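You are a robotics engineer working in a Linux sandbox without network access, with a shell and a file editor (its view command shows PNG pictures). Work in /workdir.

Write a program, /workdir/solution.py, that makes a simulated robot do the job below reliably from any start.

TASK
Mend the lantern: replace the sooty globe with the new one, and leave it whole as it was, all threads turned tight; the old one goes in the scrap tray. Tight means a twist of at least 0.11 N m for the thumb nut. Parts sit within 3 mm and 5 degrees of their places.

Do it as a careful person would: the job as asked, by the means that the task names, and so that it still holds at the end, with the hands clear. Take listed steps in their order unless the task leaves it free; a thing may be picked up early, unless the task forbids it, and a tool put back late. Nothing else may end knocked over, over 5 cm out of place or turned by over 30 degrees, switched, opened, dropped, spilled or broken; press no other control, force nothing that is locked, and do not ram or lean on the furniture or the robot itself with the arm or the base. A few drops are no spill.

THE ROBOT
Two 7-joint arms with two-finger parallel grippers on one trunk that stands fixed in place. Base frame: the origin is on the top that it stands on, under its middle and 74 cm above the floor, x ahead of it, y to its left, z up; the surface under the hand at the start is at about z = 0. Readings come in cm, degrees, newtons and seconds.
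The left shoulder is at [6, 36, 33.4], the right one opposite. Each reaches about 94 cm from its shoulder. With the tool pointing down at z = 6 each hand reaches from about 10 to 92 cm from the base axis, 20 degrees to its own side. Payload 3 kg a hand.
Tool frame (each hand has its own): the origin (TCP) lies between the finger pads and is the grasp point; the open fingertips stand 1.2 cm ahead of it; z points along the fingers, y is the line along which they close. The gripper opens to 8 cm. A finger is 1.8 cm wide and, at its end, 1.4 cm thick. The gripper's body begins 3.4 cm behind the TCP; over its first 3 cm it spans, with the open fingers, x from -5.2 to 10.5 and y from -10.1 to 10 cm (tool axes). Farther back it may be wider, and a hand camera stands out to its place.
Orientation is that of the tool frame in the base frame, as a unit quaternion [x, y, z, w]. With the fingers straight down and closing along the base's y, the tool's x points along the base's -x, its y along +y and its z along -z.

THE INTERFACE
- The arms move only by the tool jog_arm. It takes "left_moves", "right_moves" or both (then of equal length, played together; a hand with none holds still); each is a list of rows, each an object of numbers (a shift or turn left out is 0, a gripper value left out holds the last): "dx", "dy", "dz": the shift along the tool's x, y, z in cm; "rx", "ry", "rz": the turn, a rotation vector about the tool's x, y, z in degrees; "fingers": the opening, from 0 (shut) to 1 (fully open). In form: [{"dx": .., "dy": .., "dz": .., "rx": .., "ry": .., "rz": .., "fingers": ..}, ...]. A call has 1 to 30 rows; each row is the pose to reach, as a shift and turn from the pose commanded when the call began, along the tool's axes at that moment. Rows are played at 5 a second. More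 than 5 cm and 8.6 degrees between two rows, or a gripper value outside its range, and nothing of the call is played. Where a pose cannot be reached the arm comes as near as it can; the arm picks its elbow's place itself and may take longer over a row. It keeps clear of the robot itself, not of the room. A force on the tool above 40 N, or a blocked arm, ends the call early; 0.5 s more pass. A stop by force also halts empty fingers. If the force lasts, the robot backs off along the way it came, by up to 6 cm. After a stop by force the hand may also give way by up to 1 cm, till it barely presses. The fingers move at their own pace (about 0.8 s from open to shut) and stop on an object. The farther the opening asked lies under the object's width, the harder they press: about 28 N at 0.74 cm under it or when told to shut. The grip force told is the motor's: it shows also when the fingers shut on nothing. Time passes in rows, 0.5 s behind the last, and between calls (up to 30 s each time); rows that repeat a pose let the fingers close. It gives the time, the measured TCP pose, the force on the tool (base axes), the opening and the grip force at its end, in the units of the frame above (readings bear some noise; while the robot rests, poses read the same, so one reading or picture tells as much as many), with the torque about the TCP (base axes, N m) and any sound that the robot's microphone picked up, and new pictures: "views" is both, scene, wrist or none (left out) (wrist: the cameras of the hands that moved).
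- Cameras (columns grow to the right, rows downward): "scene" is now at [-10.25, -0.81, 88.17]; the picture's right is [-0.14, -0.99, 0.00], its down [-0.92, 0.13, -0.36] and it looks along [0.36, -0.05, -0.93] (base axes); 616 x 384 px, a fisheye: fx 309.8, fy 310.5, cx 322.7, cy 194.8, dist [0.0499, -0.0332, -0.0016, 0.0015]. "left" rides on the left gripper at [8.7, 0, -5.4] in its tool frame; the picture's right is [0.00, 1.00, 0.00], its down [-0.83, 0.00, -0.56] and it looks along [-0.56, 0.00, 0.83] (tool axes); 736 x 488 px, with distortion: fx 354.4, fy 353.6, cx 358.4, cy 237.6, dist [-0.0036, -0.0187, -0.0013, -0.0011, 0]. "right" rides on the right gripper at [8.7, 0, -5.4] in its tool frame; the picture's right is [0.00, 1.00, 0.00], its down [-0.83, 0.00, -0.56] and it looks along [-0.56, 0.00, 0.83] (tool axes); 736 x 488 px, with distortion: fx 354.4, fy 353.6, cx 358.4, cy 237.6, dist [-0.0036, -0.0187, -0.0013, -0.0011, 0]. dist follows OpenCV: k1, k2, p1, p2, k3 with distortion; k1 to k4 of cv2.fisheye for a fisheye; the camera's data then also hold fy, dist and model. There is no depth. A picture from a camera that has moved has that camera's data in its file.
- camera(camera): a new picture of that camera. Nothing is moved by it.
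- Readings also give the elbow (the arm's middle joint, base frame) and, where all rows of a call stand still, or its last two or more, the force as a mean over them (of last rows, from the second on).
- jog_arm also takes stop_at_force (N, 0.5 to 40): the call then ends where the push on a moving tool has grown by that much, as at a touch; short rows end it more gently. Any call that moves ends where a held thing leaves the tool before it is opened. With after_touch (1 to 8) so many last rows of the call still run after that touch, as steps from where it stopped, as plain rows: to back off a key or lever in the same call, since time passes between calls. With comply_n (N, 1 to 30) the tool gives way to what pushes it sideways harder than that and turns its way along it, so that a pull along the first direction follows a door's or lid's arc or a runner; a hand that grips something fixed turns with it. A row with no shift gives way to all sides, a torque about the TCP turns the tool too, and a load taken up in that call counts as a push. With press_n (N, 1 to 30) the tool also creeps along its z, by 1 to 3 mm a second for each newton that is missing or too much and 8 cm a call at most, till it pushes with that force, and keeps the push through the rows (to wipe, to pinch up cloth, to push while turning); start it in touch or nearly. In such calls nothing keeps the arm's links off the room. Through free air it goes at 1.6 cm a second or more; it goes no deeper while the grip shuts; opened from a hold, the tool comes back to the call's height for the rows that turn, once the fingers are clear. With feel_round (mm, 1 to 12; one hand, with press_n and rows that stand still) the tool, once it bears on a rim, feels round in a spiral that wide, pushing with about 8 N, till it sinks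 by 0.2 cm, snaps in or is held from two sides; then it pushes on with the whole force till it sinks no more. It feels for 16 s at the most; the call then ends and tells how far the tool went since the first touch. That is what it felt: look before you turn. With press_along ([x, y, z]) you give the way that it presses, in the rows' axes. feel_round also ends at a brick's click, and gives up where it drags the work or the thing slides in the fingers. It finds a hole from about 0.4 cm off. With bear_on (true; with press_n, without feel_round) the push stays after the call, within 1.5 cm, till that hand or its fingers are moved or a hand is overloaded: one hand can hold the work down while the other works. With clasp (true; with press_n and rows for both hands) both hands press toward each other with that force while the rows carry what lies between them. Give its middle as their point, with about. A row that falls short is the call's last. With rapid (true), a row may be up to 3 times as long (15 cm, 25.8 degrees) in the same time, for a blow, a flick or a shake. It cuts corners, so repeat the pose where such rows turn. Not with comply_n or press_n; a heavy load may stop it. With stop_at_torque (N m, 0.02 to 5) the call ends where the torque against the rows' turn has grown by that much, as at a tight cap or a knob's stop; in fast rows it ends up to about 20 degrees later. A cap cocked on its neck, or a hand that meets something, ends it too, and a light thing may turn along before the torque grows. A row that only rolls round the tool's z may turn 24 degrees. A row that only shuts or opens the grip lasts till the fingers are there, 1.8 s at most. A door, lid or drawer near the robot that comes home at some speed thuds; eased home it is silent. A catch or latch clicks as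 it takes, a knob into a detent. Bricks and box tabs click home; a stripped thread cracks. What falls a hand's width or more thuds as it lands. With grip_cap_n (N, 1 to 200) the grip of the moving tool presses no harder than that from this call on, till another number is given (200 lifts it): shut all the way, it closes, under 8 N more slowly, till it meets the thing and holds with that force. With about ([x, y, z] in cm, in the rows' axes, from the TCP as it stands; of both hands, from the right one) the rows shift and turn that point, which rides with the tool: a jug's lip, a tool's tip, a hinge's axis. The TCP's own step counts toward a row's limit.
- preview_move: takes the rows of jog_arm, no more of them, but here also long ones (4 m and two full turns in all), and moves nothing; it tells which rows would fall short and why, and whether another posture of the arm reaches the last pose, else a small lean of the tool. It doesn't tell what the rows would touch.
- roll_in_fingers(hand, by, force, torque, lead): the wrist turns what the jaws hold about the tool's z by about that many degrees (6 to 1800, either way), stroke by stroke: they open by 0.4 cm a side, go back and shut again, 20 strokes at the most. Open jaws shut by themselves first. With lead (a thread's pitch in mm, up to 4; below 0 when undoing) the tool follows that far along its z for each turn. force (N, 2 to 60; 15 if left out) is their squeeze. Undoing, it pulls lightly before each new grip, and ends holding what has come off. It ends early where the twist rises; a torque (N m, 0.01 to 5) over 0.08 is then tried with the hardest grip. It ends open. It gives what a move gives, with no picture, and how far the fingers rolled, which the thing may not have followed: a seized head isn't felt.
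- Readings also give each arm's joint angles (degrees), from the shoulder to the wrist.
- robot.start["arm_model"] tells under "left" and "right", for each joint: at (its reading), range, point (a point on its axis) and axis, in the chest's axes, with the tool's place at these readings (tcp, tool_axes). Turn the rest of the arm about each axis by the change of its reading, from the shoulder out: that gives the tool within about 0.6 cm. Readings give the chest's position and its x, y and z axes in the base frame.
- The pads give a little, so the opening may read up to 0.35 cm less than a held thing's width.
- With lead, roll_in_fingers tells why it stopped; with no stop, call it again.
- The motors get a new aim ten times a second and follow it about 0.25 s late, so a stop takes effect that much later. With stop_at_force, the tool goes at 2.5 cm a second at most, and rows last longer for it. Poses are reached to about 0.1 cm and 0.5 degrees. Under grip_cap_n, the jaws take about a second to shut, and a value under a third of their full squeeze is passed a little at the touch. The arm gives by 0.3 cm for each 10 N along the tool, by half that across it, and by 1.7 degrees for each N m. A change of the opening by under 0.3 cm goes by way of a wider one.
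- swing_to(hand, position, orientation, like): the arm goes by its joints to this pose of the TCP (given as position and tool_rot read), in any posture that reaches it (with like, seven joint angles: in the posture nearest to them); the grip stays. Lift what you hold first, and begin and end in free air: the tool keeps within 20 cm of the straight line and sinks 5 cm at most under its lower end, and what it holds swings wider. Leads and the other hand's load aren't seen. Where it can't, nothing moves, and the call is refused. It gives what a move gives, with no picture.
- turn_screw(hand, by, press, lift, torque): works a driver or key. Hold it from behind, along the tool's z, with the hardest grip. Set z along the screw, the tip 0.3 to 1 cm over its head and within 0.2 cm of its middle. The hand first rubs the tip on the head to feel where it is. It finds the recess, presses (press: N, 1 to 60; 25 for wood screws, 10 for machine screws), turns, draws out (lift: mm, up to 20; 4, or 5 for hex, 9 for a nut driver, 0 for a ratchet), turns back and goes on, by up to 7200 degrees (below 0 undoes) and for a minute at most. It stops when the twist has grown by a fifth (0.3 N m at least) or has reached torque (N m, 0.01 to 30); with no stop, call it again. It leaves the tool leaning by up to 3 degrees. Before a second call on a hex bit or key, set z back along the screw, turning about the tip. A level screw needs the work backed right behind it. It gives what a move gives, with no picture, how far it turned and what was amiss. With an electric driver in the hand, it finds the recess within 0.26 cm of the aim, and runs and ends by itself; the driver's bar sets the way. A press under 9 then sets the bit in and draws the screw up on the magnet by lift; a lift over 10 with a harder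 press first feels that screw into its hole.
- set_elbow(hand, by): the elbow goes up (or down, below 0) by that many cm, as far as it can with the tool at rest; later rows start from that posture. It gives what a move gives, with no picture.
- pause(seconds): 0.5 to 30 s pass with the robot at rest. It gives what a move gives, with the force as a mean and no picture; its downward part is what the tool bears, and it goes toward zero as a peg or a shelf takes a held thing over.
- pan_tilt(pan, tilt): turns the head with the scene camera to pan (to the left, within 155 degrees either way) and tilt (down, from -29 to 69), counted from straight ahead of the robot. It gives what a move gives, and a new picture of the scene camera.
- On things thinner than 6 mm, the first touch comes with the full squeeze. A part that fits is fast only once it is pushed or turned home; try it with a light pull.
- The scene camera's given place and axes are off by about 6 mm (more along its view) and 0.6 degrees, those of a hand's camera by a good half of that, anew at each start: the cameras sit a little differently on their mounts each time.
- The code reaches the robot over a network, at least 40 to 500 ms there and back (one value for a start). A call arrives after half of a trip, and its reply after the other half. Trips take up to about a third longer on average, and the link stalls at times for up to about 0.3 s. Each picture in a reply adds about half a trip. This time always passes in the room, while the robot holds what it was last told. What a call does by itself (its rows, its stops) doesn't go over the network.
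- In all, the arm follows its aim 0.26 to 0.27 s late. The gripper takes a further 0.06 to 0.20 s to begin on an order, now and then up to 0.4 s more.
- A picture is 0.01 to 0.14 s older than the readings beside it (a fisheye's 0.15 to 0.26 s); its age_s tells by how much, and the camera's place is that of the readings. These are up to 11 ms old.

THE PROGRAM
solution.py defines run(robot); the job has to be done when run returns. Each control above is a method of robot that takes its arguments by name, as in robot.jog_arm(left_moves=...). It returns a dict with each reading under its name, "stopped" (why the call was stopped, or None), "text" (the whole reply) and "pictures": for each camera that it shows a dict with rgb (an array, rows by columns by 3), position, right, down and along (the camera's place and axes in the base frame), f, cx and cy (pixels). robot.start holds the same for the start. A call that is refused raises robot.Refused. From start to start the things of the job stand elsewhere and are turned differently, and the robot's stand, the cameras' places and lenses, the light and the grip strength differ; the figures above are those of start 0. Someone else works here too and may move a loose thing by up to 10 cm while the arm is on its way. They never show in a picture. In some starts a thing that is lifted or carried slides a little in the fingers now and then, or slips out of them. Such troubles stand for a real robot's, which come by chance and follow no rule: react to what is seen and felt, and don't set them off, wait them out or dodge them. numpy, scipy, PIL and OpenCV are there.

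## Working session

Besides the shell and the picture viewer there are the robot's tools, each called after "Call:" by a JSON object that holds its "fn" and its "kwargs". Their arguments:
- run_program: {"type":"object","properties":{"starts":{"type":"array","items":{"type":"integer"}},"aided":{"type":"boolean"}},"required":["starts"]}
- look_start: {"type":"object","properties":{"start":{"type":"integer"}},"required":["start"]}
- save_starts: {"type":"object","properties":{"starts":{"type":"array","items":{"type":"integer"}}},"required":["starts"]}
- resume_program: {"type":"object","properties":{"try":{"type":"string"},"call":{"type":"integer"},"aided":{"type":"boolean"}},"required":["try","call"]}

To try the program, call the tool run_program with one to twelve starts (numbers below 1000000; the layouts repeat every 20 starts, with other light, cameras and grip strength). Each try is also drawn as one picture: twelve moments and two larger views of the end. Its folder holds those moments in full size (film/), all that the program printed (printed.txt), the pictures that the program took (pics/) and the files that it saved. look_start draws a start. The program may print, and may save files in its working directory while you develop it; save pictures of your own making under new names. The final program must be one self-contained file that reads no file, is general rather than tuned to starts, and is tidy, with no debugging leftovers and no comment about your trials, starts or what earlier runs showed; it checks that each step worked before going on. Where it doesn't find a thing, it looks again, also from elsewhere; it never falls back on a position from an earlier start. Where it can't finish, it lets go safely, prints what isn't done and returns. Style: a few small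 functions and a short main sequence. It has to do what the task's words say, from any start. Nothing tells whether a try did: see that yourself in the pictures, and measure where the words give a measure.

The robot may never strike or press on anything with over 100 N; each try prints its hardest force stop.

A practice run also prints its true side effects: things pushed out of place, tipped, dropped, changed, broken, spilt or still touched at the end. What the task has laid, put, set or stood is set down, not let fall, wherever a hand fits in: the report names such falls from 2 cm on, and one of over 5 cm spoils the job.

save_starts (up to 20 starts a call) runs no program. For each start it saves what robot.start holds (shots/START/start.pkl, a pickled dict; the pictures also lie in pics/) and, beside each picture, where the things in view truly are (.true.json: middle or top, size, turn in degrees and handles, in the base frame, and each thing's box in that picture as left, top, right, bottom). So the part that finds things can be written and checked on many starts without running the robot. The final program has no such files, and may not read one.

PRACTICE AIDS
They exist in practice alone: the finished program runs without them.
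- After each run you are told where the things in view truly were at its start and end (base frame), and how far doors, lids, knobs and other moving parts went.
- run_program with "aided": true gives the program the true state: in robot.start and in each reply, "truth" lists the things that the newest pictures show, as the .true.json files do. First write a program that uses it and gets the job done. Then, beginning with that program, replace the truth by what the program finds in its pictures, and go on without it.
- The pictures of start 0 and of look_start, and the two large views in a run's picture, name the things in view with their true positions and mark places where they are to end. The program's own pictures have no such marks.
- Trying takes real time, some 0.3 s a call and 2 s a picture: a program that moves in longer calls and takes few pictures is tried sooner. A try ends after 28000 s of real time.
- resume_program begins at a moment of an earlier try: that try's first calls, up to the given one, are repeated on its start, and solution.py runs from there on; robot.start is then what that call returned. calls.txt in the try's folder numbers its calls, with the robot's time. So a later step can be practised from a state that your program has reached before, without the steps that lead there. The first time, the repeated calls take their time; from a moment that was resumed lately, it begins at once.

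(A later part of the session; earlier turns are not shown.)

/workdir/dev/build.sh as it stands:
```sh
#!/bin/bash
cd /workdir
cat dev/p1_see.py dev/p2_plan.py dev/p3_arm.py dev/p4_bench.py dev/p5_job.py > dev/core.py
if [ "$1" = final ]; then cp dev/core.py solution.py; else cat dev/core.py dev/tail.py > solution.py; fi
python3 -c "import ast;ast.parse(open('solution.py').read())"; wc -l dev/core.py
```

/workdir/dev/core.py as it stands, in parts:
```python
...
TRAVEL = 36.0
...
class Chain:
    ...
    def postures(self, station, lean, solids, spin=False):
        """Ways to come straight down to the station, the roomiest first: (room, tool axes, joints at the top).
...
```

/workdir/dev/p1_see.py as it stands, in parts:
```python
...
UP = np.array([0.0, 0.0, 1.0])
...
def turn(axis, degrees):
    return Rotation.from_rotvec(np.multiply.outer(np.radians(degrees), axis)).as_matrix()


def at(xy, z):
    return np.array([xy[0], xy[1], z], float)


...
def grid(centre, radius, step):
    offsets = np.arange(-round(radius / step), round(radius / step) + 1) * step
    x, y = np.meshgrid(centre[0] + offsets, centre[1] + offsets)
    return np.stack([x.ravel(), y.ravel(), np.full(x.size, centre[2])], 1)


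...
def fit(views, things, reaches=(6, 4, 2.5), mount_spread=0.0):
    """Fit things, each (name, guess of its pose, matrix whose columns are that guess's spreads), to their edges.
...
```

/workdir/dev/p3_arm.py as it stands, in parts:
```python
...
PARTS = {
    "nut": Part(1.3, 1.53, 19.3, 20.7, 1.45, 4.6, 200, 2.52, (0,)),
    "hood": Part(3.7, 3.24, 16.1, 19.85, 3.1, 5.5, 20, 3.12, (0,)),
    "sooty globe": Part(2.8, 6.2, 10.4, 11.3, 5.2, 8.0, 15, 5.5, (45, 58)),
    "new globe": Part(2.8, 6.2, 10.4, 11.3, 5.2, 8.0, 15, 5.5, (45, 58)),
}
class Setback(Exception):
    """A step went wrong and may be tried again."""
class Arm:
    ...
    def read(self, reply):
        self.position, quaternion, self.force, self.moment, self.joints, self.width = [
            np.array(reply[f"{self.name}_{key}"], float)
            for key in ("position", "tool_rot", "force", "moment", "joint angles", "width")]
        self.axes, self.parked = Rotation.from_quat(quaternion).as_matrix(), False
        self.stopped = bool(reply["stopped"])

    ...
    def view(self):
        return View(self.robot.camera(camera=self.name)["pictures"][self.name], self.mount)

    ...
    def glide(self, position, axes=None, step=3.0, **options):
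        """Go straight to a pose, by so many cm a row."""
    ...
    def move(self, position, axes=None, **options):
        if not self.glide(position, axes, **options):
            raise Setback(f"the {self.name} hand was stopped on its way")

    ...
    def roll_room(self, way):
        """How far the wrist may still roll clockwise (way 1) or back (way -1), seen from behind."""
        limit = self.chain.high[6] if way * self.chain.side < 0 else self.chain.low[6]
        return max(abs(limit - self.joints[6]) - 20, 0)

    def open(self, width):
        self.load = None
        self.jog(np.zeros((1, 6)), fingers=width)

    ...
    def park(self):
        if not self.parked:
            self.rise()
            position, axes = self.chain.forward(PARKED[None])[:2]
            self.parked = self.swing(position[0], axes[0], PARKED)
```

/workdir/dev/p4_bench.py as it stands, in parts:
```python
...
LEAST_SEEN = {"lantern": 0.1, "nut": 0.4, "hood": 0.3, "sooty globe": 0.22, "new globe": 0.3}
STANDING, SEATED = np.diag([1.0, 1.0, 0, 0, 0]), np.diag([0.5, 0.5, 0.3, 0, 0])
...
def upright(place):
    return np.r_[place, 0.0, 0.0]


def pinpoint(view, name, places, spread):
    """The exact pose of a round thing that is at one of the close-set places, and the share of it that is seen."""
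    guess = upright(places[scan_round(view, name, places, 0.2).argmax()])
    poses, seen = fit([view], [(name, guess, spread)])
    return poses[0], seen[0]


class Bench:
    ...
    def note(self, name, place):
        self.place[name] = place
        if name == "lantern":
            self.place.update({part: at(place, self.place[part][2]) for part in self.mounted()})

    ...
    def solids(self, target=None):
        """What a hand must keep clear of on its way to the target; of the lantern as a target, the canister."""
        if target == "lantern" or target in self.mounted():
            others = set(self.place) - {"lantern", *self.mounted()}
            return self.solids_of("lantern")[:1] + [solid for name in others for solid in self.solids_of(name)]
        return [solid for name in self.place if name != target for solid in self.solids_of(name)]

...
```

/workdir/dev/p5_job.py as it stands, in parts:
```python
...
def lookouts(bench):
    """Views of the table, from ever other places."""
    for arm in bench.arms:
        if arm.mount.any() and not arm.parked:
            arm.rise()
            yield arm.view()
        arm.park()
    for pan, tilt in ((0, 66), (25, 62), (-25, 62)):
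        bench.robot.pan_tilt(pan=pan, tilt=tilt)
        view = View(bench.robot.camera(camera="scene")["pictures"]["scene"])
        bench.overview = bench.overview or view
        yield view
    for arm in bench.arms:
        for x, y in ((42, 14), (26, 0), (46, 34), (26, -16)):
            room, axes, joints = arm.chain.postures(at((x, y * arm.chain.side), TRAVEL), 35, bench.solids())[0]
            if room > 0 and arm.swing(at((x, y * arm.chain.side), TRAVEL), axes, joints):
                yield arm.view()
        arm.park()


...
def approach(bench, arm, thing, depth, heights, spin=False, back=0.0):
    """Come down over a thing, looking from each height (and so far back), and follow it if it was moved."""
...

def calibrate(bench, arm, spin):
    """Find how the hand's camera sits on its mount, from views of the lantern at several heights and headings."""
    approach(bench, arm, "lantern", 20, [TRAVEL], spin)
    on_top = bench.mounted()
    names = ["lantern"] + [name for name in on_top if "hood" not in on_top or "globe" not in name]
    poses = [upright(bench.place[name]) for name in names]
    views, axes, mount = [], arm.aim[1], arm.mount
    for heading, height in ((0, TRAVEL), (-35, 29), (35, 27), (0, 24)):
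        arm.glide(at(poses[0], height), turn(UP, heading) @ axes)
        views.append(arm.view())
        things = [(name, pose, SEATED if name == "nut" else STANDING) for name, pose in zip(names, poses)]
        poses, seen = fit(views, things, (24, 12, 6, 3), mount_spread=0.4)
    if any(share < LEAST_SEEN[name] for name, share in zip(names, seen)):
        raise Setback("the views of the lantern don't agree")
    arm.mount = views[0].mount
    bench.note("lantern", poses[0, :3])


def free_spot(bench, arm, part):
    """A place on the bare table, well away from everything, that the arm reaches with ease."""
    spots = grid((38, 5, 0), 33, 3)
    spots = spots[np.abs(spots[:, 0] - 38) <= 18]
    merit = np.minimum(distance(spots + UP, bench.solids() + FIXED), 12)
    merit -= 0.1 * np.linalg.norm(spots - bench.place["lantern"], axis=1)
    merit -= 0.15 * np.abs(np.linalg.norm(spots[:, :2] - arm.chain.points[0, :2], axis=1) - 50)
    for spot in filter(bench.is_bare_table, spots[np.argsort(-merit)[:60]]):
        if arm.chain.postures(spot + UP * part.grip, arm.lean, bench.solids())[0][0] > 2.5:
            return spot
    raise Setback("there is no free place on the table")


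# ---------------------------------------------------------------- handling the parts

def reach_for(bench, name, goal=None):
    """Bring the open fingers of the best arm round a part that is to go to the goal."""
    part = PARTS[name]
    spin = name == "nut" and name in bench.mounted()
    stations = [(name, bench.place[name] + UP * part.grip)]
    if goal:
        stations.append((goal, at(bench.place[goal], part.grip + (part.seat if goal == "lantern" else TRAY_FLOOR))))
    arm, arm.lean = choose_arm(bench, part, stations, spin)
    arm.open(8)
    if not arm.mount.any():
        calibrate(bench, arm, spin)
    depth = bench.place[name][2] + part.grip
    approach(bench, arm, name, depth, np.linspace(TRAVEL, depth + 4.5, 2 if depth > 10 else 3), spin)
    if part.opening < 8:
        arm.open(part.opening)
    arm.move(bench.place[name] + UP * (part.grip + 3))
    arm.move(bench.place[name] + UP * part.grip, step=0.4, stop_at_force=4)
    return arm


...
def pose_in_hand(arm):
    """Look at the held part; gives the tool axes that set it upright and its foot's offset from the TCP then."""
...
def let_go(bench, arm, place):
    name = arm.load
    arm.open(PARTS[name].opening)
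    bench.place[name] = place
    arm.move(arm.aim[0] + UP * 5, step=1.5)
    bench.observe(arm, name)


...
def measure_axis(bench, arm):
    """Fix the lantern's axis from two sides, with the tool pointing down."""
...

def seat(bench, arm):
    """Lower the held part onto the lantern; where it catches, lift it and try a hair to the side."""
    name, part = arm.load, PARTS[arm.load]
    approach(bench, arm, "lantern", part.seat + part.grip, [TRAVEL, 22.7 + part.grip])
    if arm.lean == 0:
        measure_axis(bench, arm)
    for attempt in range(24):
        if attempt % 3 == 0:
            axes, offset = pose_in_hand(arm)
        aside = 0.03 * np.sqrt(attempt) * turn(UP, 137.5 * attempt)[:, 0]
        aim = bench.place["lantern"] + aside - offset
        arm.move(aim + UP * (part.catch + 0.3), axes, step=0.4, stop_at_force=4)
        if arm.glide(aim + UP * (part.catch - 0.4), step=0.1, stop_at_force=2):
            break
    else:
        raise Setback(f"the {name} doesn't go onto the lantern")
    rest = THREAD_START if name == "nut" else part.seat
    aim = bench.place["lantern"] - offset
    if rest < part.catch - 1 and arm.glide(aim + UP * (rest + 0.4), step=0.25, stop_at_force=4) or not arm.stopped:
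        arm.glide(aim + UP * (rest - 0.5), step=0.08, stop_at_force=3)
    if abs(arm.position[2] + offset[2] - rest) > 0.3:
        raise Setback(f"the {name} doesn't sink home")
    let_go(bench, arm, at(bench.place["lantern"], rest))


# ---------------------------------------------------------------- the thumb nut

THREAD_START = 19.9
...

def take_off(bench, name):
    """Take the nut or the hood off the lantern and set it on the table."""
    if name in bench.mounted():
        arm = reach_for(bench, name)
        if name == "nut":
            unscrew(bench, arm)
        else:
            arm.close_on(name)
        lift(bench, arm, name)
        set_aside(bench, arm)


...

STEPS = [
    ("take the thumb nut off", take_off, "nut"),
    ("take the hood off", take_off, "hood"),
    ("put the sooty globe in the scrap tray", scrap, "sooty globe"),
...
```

View /workdir/start0/pics/000_scene.png

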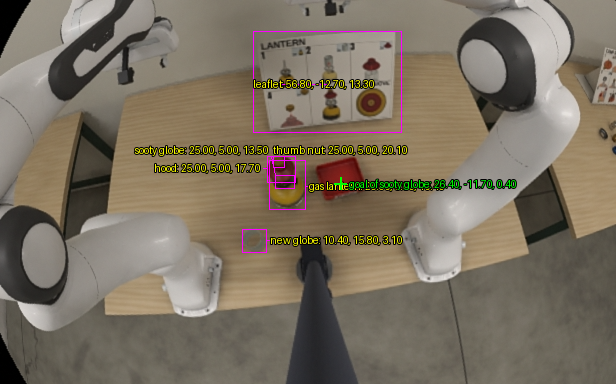

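```bash
cd /workdir; cat dev/t_sight9.py; cat dev/ovl.py; cat dev/t_survey.py; ls runs/009_start0 runs/009_start0/film; cat shots/0/*.true.json | head -120
```

```text
import sys; sys.path.insert(0,'dev')
import core
from core import *
import pickle,time
np.set_printoptions(suppress=True, precision=2, linewidth=200)
S=pickle.load(open('runs/009_start0/shots.pkl','rb'))
M=np.array([0.561,-0.188,0.579,-0.26,-0.3,-0.185])
N={'gas lantern':'lantern','thumb nut':'nut','scrap tray':'tray'}
def view(s,m=M):
    p=dict(s['pic']); p['rgb']=cv2.imdecode(p['rgb'],1); return View(p,m)
class R: start=pickle.load(open('shots/0/start.pkl','rb'))
st={}
_f,_r,_p=core.fit,core.scan_round,core.scan_panel
def f(*a): o=_f(*a); st['seen']=o[1]; return o
def r(*a): o=_r(*a); st['score']=o.max(); return o
def p(*a): o=_p(*a); st['score']=o[0].max(); return o
core.fit,core.scan_round,core.scan_panel=f,r,p
b=Bench(R); truth={}
for i,s in enumerate(S[:56]):
    for o in s['truth']:
        n=N.get(o['name'],o['name']); truth[n]=np.array([*o['centre'][:2],max(0,o['centre'][2]-o['size'][2]/2)]) if 'centre' in o else np.array([*o['top'][:2],0]); b.heading[n]=o['yaw']
    v=view(s, M if i else np.zeros(6)); line=f"{i} {s['tag']:22s}"
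    held=[n for n in PARTS if abs(s['width']-PARTS[n].width)<0.05 and n.split()[-1] in s['tag'] and (n in s['tag']) and 'around' not in s['tag']]
    for n in truth:
        if n in held:
            class A: load=n; position=s['position']; axes=s['axes']; view=lambda: v
            try:
                ax,off=pose_in_hand(A); line+=f" | HELD {n} {st['score']:.2f} {st['seen']} e{s['position']+off-truth[n]} tilt {Rotation.from_matrix(ax@s['axes'].T).as_rotvec(degrees=True)}"
            except Setback as e: line+=f" | HELD FAIL {st}"
        elif i==0 or np.linalg.norm(truth[n][:2]-s['position'][:2])<2:
            b.place={k:x.copy() for k,x in truth.items() if k not in held}; st.clear()
            ok=b.sight(v,n); line+=f" | {n} {'' if ok else 'NO '}{st.get('score',0):.2f} {st.get('seen','')} e{b.place[n]-truth[n]}"
    print(line)
import sys; sys.path.insert(0,'/workdir/dev')
from core import *
import core
def overlay(view,name,pose,size=600,reach=2.5,label='',true=None):
    P=np.vstack([outline(c.circles,(view.eye-pose[:3])@tilt_of(pose),c.count)[0]@tilt_of(pose).T+pose[:3] for c in SHAPES[name]])
    px=view.project(P); c=(px.min(0)+px.max(0))/2; h=max(25,(px.max(0)-px.min(0)).max()*0.7); s=size/2/h
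    M=np.array([[s,0,size/2-s*c[0]],[0,s,size/2-s*c[1]]])
    im=cv2.warpAffine(np.clip(view.rgb*1.3,0,255).astype(np.uint8),M,(size,size),flags=cv2.INTER_CUBIC)
    T=lambda p:(p*s+M[:,2])
    for p in T(px): cv2.circle(im,tuple(np.round(p).astype(int)),1,(0,255,255),-1)
    for con in SHAPES[name]:
        for p in T(find_edges(view,con,pose,reach)[2]): cv2.circle(im,tuple(np.round(p).astype(int)),3,(0,255,0),1)
    cv2.putText(im,label,(4,16),0,0.55,(255,255,0),1,cv2.LINE_AA)
    return im
def save(ims,cols,f='/tmp/m1.png'):
    ims=ims+[np.zeros_like(ims[0])]*(-len(ims)%cols)
    cv2.imwrite(f,np.vstack([np.hstack(ims[i:i+cols]) for i in range(0,len(ims),cols)])[...,::-1])
import sys; sys.path.insert(0,'/tmp')
from core12 import *
import pickle, json, time
np.set_printoptions(suppress=True, precision=2, linewidth=200)
def second(places,sc,best,d):
    m=np.linalg.norm(places-places[best],axis=1)>d
    return sc[m].max(), places[m][sc[m].argmax()][:2]
def hidden(v,P,solids):
    lift=np.arange(2,28,2.0)[:,None]
    rays=P[:,None]+(v.eye-P)[:,None]*lift/(v.eye[2]-P[:,None,2:])
    return distance(rays,solids).min(1)<=0
for s in range(20):
    st=pickle.load(open(f'shots/{s}/start.pkl','rb')); v=View(st['pictures']['scene'])
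    T={o['name']:o for o in json.load(open(f'shots/{s}/pics/000_scene.true.json'))['things']}
    t0=time.time(); line=f'{s:2d}'
    P=grid((55,-10,0),24,1.5); sc,h=scan_panel(v,'leaflet',P); b=sc.argmax(); yaw=h[b]; back=turn(UP,yaw)[:,1]
    solids=FIXED+[block(P[b]+back*k/2,yaw,(21,9.7-k/2),top) for k,top in ((0,9),(4.5,18),(9,26.5))]
    for n,tn in (('lantern','gas lantern'),('new globe','new globe')):
        P=grid((40,0,0),45,0.6); sc=scan_round(v,n,P,0.7); sc[hidden(v,P,solids)]=0; b=sc.argmax(); o=T.get(tn)
        e=P[b,:2]-np.array(o['centre'])[:2] if o else np.zeros(2)+99
        s2=second(P,sc,b,6)
        line+=f' | {n} {sc[b]:.2f}/{s2[0]:.2f} {s2[1]} e{e}'
        solids=solids+[post(P[b],5.5,7.5),post(P[b],3.7,19)]
    print(line,'%.1f'%(time.time()-t0))
runs/009_start0:
calls.txt
film
film.png
pics
printed.txt
shots.pkl
solution.py

runs/009_start0/film:
00_0s.png
01_27s.png
02_51s.png
03_95s.png
04_126s.png
05_177s.png
06_228s.png
07_321s.png
08_397s.png
09_558s.png
10_653s.png
11_727s.pngcat: 'shots/0/*.true.json': No such file or directory
```

```bash
cd /workdir; python3 - <<'EOF'
import re
p='dev/p5_job.py'; s=open(p).read()

old=s[s.index('def calibrate('):s.index('def free_spot(')]
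new='''def calibrate(bench, arm):
    """Find how the hand's camera sits on its mount, from views of the lantern at several heights and headings."""
    approach(bench, arm, "lantern", 21, [TRAVEL], spin=False)
    names, views, axes = ("lantern", "hood", "nut"), [], arm.aim[1]
    way = 1 if arm.roll_room(1) > arm.roll_room(-1) else -1
    for heading, height in ((0, TRAVEL), (25, 30), (50, 27), (0, 24.5)):
        arm.move(at(bench.place["lantern"], height), axes @ turn(UP, way * heading))
        views.append(arm.view())
        if len(views) == 1:
            bench.note("lantern", at(pinpoint(views[0], "hood", grid(bench.place["hood"], 3, 0.1), STANDING)[0], 0))
            poses = [upright(bench.place[name]) for name in names]
        things = [(name, pose, SEATED if name == "nut" else STANDING) for name, pose in zip(names, poses)]
        poses, seen = fit(views, things, (24, 12, 6, 3), mount_spread=0.4)
    if any(share < LEAST_SEEN[name] for name, share in zip(names, seen)):
        raise Setback("the views of the lantern don't agree")
    arm.mount = views[0].mount
    bench.note("lantern", poses[0, :3])


'''
s=s.replace(old,new)

s=s.replace('''    for arm in bench.arms:
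        for lean in part.leans:
            rooms''','''    for arm in (arm for arm in bench.arms if arm.mount.any()):
        for lean in part.leans:
            rooms''')
s=s.replace('''    if not arm.mount.any():
        calibrate(bench, arm, spin)
''','')

old=s[s.index('def seat('):s.index('# ---------------------------------------------------------------- the thumb nut')]
new='''def thread_on(bench, arm):
    """Get the held part past the edge that it can catch on; gives its foot's offset from the TCP.

    Where it catches, it is lifted and tried again a hair to the side.
    """
    part = PARTS[arm.load]
    for tries in (3, 8, 16):
        arm.move(at(bench.place["lantern"], HOVER + part.grip), step=1)
        axes, offset = pose_in_hand(arm)
        for k in range(tries):
            aim = bench.place["lantern"] - offset + 0.035 * np.sqrt(k) * turn(UP, 137.5 * k)[:, 0]
            if k == 0:
                arm.move(aim + UP * (HOVER - 1), axes)
            arm.move(aim + UP * (part.catch + 0.3), step=0.4, stop_at_force=4)
            if arm.glide(aim + UP * (part.catch - 0.4), step=0.1, stop_at_force=2):
                return offset
    raise Setback(f"the {arm.load} doesn't go onto the lantern")


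def seat(bench, arm):
    """Lower the held part into its place on the lantern, and let go."""
    name, part = arm.load, PARTS[arm.load]
    approach(bench, arm, "lantern", part.seat + part.grip, [TRAVEL, HOVER + part.grip])
    if arm.lean == 0:
        measure_axis(bench, arm)
    offset = thread_on(bench, arm)
    rest, aim = THREAD_START if name == "nut" else part.seat, arm.aim[0] + offset
    if arm.glide(at(aim, min(aim[2], rest + 0.4)) - offset, step=0.25, stop_at_force=4):
        arm.glide(at(aim, rest - 0.5) - offset, step=0.08, stop_at_force=3)
    if abs(arm.position[2] + offset[2] - rest) > 0.3:
        raise Setback(f"the {name} doesn't sink home")
    let_go(bench, arm, at(bench.place["lantern"], rest))


'''
s=s.replace(old,new)
s=s.replace('''# ---------------------------------------------------------------- handling the parts
''','''# ---------------------------------------------------------------- handling the parts

HOVER = 22.7

''')
s=s.replace('''def take_off(bench, name):''','''def look_over(bench, name):
    """Calibrate the camera of each hand that gets to the lantern."""
    for arm, other in zip(bench.arms, bench.arms[::-1]):
        if not arm.mount.any() and arm.chain.postures(at(bench.place[name], 21), 0, bench.solids(name))[0][0] > 0:
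            other.park()
            calibrate(bench, arm)
    if not any(arm.mount.any() for arm in bench.arms):
        raise LookupError("no hand gets to the lantern")


def take_off(bench, name):''')
s=s.replace('''STEPS = [
''','''STEPS = [
    ("look the lantern over", look_over, "lantern"),
''')
open(p,'w').write(s)
EOF
dev/build.sh; cat runs/009_start0/printed.txt | tail -30 | cut -c1-220
```

```text
924 dev/core.py
 666.0 l fingers    p[53.37 19.69  1.36] e[ 0.18 -0.14 -0.01] r[0.4 0.6 0.1] F[-0.3 -0.1 -0.5] M[0.02 0.   0.03] w4.14 g0.0 q[ 129  -65 -116  127  -84   54 -183] stops so far: 10, the hardest at 44 N
 667.1 l roll       p[53.26 19.79  1.23] e[ 0.07 -0.04 -0.14] r[ -0.1  -0.2 -94.8] F[ 0.4 -0.1 -0.4] M[-0.01 -0.01  0.01] w4.15 g0.2 q[ 130  -64 -117  127  -83   54 -166] stops so far: 11, the hardest at 44 N | stopped i
       look stroke gas lantern [24.9, 4.6, 10.4] y-94.0 t0; new globe [24.9, 4.5, 13.5] y65.0 t0; hood [25.0, 4.6, 17.7] y-81.0 t0; thumb nut [53.4, 19.7, 0.8] y-147.0 t0; sooty globe [26.5, -11.6, 3.5] y159.0 t0; scrap 
 668.4 l settle     p[53.47 19.73  1.55] e[ 0.07  0.03 -0.  ] r[ 0.3 -0.2  0.1] F[-0.8  0.  -0.1] M[-0.04  0.    0.03] w4.14 g0.0 q[ 130  -64 -116  127  -83   54 -166] stops so far: 11, the hardest at 44 N
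 669.4 l settle     p[53.37 19.71  1.55] e[ 0.04  0.04 -0.  ] r[0.3 0.1 0.2] F[-1.   0.3  0.2] M[-0.01  0.    0.03] w4.14 g0.0 q[ 129  -64 -116  127  -83   54 -167] stops so far: 11, the hardest at 44 N
 670.8 l fingers    p[53.37 19.71  1.53] e[ 0.04  0.04 -0.02] r[0.3 0.1 0.2] F[ 1.  -0.4  0.2] M[-0.04  0.01  0.  ] w2.51 g27.8 q[ 129  -64 -116  127  -83   54 -167] stops so far: 11, the hardest at 44 N
 672.7 l roll       p[53.41 19.63  1.53] e[ 0.08 -0.04 -0.02] r[0.3 0.2 0. ] F[ 1.4  0.1 10.3] M[0.01 0.02 0.06] w2.51 g28.3 q[ 129  -65 -116  127  -84   55 -189] stops so far: 11, the hardest at 44 N
 674.3 l fingers    p[53.4  19.64  1.52] e[ 0.07 -0.03 -0.01] r[0.3 0.1 0. ] F[-1.2  0.  -0.5] M[ 0.    0.02 -0.02] w4.21 g0.2 q[ 129  -65 -116  127  -84   55 -189] stops so far: 11, the hardest at 44 N
 678.2 l roll       p[53.31 19.73  1.23] e[-0.02  0.06 -0.3 ] r[-0.1 -0.3 -0.1] F[-1.1 -0.4  0.6] M[ 0.04 -0.02  0.02] w4.21 g0.7 q[ 141  -50 -129  128  -70   39   96] stops so far: 11, the hardest at 44 N
       look stroke gas lantern [24.9, 4.6, 10.4] y-94.0 t0; new globe [24.9, 4.5, 13.5] y65.0 t0; hood [25.0, 4.6, 17.7] y-81.0 t0; thumb nut [53.4, 19.6, 0.8] y-170.0 t0; sooty globe [26.5, -11.6, 3.5] y159.0 t0; scrap 
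 679.4 l settle     p[53.45 19.59  1.52] e[ 0.03  0.05 -0.33] r[ 0.1 -0.2  0.1] F[-0.5 -1.1 -0.2] M[ 0.    0.01 -0.02] w4.21 g0.1 q[ 141  -50 -128  128  -70   39   95] stops so far: 11, the hardest at 44 N
 680.5 l settle     p[53.45 19.59  1.52] e[ 0.08  0.04 -0.36] r[ 0.4 -0.1  0.2] F[0.8 0.5 0.5] M[-0.02  0.    0.04] w4.21 g0.1 q[ 141  -50 -128  128  -70   39   95] stops so far: 11, the hardest at 44 N
 681.5 l settle     p[53.35 19.61  1.48] e[ 0.03  0.05 -0.43] r[ 0.2 -0.1  0.1] F[-0.2  0.5 -0.1] M[ 0.01  0.01 -0.01] w4.21 g0.1 q[ 141  -49 -128  128  -70   40   96] stops so far: 11, the hardest at 44 N
 682.9 l fingers    p[53.33 19.63  1.55] e[ 0.01  0.07 -0.36] r[ 0.2 -0.1  0.1] F[0.3 0.  0.5] M[0.01 0.   0.02] w2.51 g27.6 q[ 141  -49 -128  128  -70   40   95] stops so far: 11, the hardest at 44 N
 692.1 l roll       p[53.39 19.64  1.34] e[ 0.07  0.08 -0.57] r[0.3 0.2 0.1] F[-2.7  0.   8. ] M[-0.04 -0.02  0.03] w2.45 g28.4 q[ 129  -66 -116  127  -84   56 -185] stops so far: 11, the hardest at 44 N
 695.7 l roll       p[53.42 19.62  1.34] e[ 0.1   0.06 -0.  ] r[ 0.3  0.2 -0. ] F[-0.8  2.5 14.5] M[0.   0.02 0.03] w2.45 g27.4 q[ 129  -67 -116  127  -85   56 -188] stops so far: 11, the hardest at 44 N
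 699.4 l roll       p[53.44 19.59  1.34] e[ 0.12  0.03 -0.  ] r[0.3 0.1 0. ] F[-1.3  2.5 15.5] M[ 0.02 -0.02  0.  ] w2.45 g27.7 q[ 129  -67 -116  127  -85   56 -193] stops so far: 11, the hardest at 44 N
 703.0 l roll       p[53.46 19.57  1.32] e[ 0.14  0.01 -0.02] r[ 0.3  0.1 -0.1] F[-0.4  0.5 15. ] M[0.02 0.07 0.02] w2.45 g28.1 q[ 129  -67 -115  127  -85   57 -196] stops so far: 11, the hardest at 44 N
 706.6 l roll       p[53.45 19.57  1.31] e[ 0.13  0.01 -0.01] r[0.3 0.4 0.2] F[-0.4 -1.  15. ] M[-0.01  0.    0.01] w2.45 g27.7 q[ 129  -67 -115  127  -85   57 -201] stops so far: 11, the hardest at 44 N
 710.3 l roll       p[53.45 19.58  1.3 ] e[ 0.13  0.02 -0.01] r[ 0.5  0.2 -0. ] F[ 0.1  0.1 15. ] M[0.02 0.05 0.02] w2.45 g28.4 q[ 129  -67 -115  127  -85   57 -204] stops so far: 11, the hardest at 44 N
 713.9 l roll       p[53.47 19.57  1.29] e[ 0.15  0.01 -0.01] r[ 0.3  0.  -0.2] F[-0.9  2.4 15.3] M[0.04 0.01 0.01] w2.45 g28.0 q[ 129  -67 -115  127  -85   57 -208] stops so far: 11, the hardest at 44 N
 716.0 l roll       p[53.46 19.56  1.29] e[ 0.14 -0.   -0.  ] r[ 0.5  0.  -3.4] F[-0.5  2.5 15.2] M[0.05 0.05 0.02] w2.45 g28.2 q[ 129  -67 -115  127  -85   57 -209] left hand out of reach, approached as far as the arm c
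 716.8 l roll       p[53.46 19.57  1.28] e[ 0.    0.01 -0.01] r[-0.2 -0.1 -3.9] F[-0.5  1.4 15.6] M[0.03 0.01 0.02] w2.45 g28.1 q[ 126  -73 -112  127  -89   62 -209] left hand out of reach, approached as far as the arm c
 718.7 l fingers    p[53.47 19.58  1.28] e[0.01 0.01 0.  ] r[-0.2  0.   0. ] F[ 0.  -0.1 -0.1] M[-0.01  0.    0.  ] w4.16 g0.0 q[ 126  -73 -112  127  -88   62 -209] stops so far: 11, the hardest at 44 N
 719.6 l glide      p[53.47 19.58  1.28] e[ 0.01  0.01 -4.5 ] r[-0.2  0.   0. ] F[-0.3 -0.4 -0.1] M[-0.01  0.01  0.03] w4.16 g0.0 q[ 126  -73 -112  127  -88   62 -209] left hand out of reach, approached as far as the arm
       look done gas lantern [24.9, 4.6, 10.4] y-94.0 t0; new globe [24.9, 4.5, 13.5] y65.0 t0; hood [25.0, 4.6, 17.7] y-81.0 t0; thumb nut [53.5, 19.6, 0.8] y-113.0 t0; sooty globe [26.5, -11.6, 3.5] y159.0 t0; scrap tr
 720.6 l rise       p[53.36 19.55  2.23] e[ -0.11  -0.03 -33.77] r[0. 0. 0.] F[ 1.  -0.4 -0.1] M[0.01 0.   0.  ] w4.16 g0.0 q[ 125  -75 -110  127  -89   66 -209] left hand out of reach, approached as far as the arm can: 
 727.2 l swing      p[15.75 91.45 45.75] e[-0.03  0.02 -0.02] r[-0.   0.  -0.2] F[ 0.4 -0.5 -0.6] M[-0.02 -0.02 -0.05] w4.16 g0.0 q[-69   0 -11 100   0  80   0] stops so far: 11, the hardest at 44 N
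           wanted [-80.   0.   0. 100.   0.  80.   0.]
       look end gas lantern [24.9, 4.6, 10.4] y-94.0 t0; new globe [24.9, 4.5, 13.5] y65.0 t0; hood [25.0, 4.6, 17.7] y-81.0 t0; thumb nut [53.5, 19.6, 0.8] y-113.0 t0; sooty globe [26.5, -11.6, 3.5] y159.0 t0
```

Call:
{"fn": "run_program", "kwargs": {"starts": [0], "aided": true}}

```text
start 0: the program ran to its end; ended at 364 s after 180 calls; force stops 0; side effects: none; picture: runs/011_start0/film.png
truly, at the start (base frame, cm): gas lantern middle [25.0, 5.0, 10.4], turned -98.0 degrees; new globe middle [10.4, 15.8, 3.1], turned 119.0 degrees; hood middle [25.0, 5.0, 17.7], turned -98.0 degrees; thumb nut middle [25.0, 5.0, 20.1], turned -98.0 degrees; sooty globe middle [25.0, 5.0, 13.5], turned -98.0 degrees; scrap tray top [26.4, -11.7, 0.4], turned -83.0 degrees; leaflet middle [56.8, -12.7, 13.3], turned -91.0 degrees
truly, at the end (base frame, cm): gas lantern middle [25.0, 6.0, 10.4], turned -82.0 degrees; new globe middle [10.4, 15.8, 3.1], turned 119.0 degrees; hood middle [25.0, 6.0, 17.7], turned -77.0 degrees; sooty globe middle [24.9, 5.9, 13.5], turned -81.0 degrees; scrap tray top [26.4, -11.7, 0.4], turned -83.0 degrees
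.96  5.72  0.  ] true [25.    6.    0.05]
      sight v33 call 169 tray True score 1.00 [ 26. -12.   0.] true [ 26.4 -11.7   0. ]
      sight v33 call 169 nut False score 0.21 None true [ 41.8  -14.1   34.55]
170  319.7 r swing<lookouts           p[26.03 -0.02 36.  ] F[ 0.4 -0.5  0.6] Mz-0.05 w2.49 q7 0 
        fit sight v[34] lantern [32.18 10.9   0.    0.    0.  ] seen 0.05 err [ 7.18  4.9  -0.05] tilt 0 yaw -82.0
      sight v34 call 171 lantern False score 0.33 [24.96  5.72  0.  ] true [25.    6.    0.05]
      sight v34 call 171 tray True score 1.00 [ 26. -12.   0.] true [ 26.4 -11.7   0. ]
      sight v34 call 171 nut False score 0.37 None true [26.   -0.1  34.55]
172  328.1 r swing<lookouts           p[ 46.07 -33.87  36.02] F[-0.2 -0.4 -0.6] Mz0.02 w2.49 q7 0 
        fit sight v[35] lantern [24.75  5.78  0.    0.    0.  ] seen 0.22 err [-0.25 -0.22 -0.05] tilt 0 yaw -82.0
      sight v35 call 173 lantern True score 0.32 [24.75  5.78  0.  ] true [25.    6.    0.05]
      sight v35 call 173 tray True score 1.00 [ 26. -12.   0.] true [ 26.4 -11.7   0. ]
      sight v35 call 173 nut False score 0.36 None true [ 45.9  -33.9   34.55]
174  337.3 r swing<lookouts           p[26.07 15.95 35.96] F[ 0.2 -1.   0. ] Mz-0.01 w2.49 q7 0 
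        fit sight v[36] lantern [24.9   6.11  0.    0.    0.  ] seen 0.23 err [-0.1   0.11 -0.05] tilt 0 yaw -82.0
      sight v36 call 175 lantern True score 0.41 [24.9   6.11  0.  ] true [25.    6.    0.05]
      sight v36 call 175 tray True score 0.95 [ 26. -11.   0.] true [ 26.4 -11.7   0. ]
      sight v36 call 175 nut False score 0.41 None true [26.   15.8  34.45]
176  347.9 r swing<park               p[ 15.79 -91.52  45.79] F[-0.4 -1.3 -0.5] Mz0.03 w2.48 q7 0 
Giving up, as the nut can't be found. Not done: take the thumb nut off, take the hood off, put the sooty globe in the scrap tray, set the new globe in, put the hood back, screw the thumb nut tight.
   refused swing_to it found no way there; nothing moved
178  357.0 r swing<go_over            p[ 39.65 -18.9   40.78] F[-1.5  2.6 -1.2] Mz0.03 w0.0 q7 82 heard: thud | stopped (right hand): the held thing left the tool; the commanded pose is now the measured one
While putting down: the nut is no longer between the fingers.
179  358.5 r open<free_hands          p[ 39.7  -19.25  40.92] F[ 0.7 -0.1  0.7] Mz-0.02 w8.02 q7 82 
180  363.5 r swing<park               p[ 15.75 -91.51  45.75] F[-0.5  0.1 -0.7] Mz0.02 w8.02 q7 0 
END clock 363.5 calls 180 views 37 cpu 89.864207467
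```

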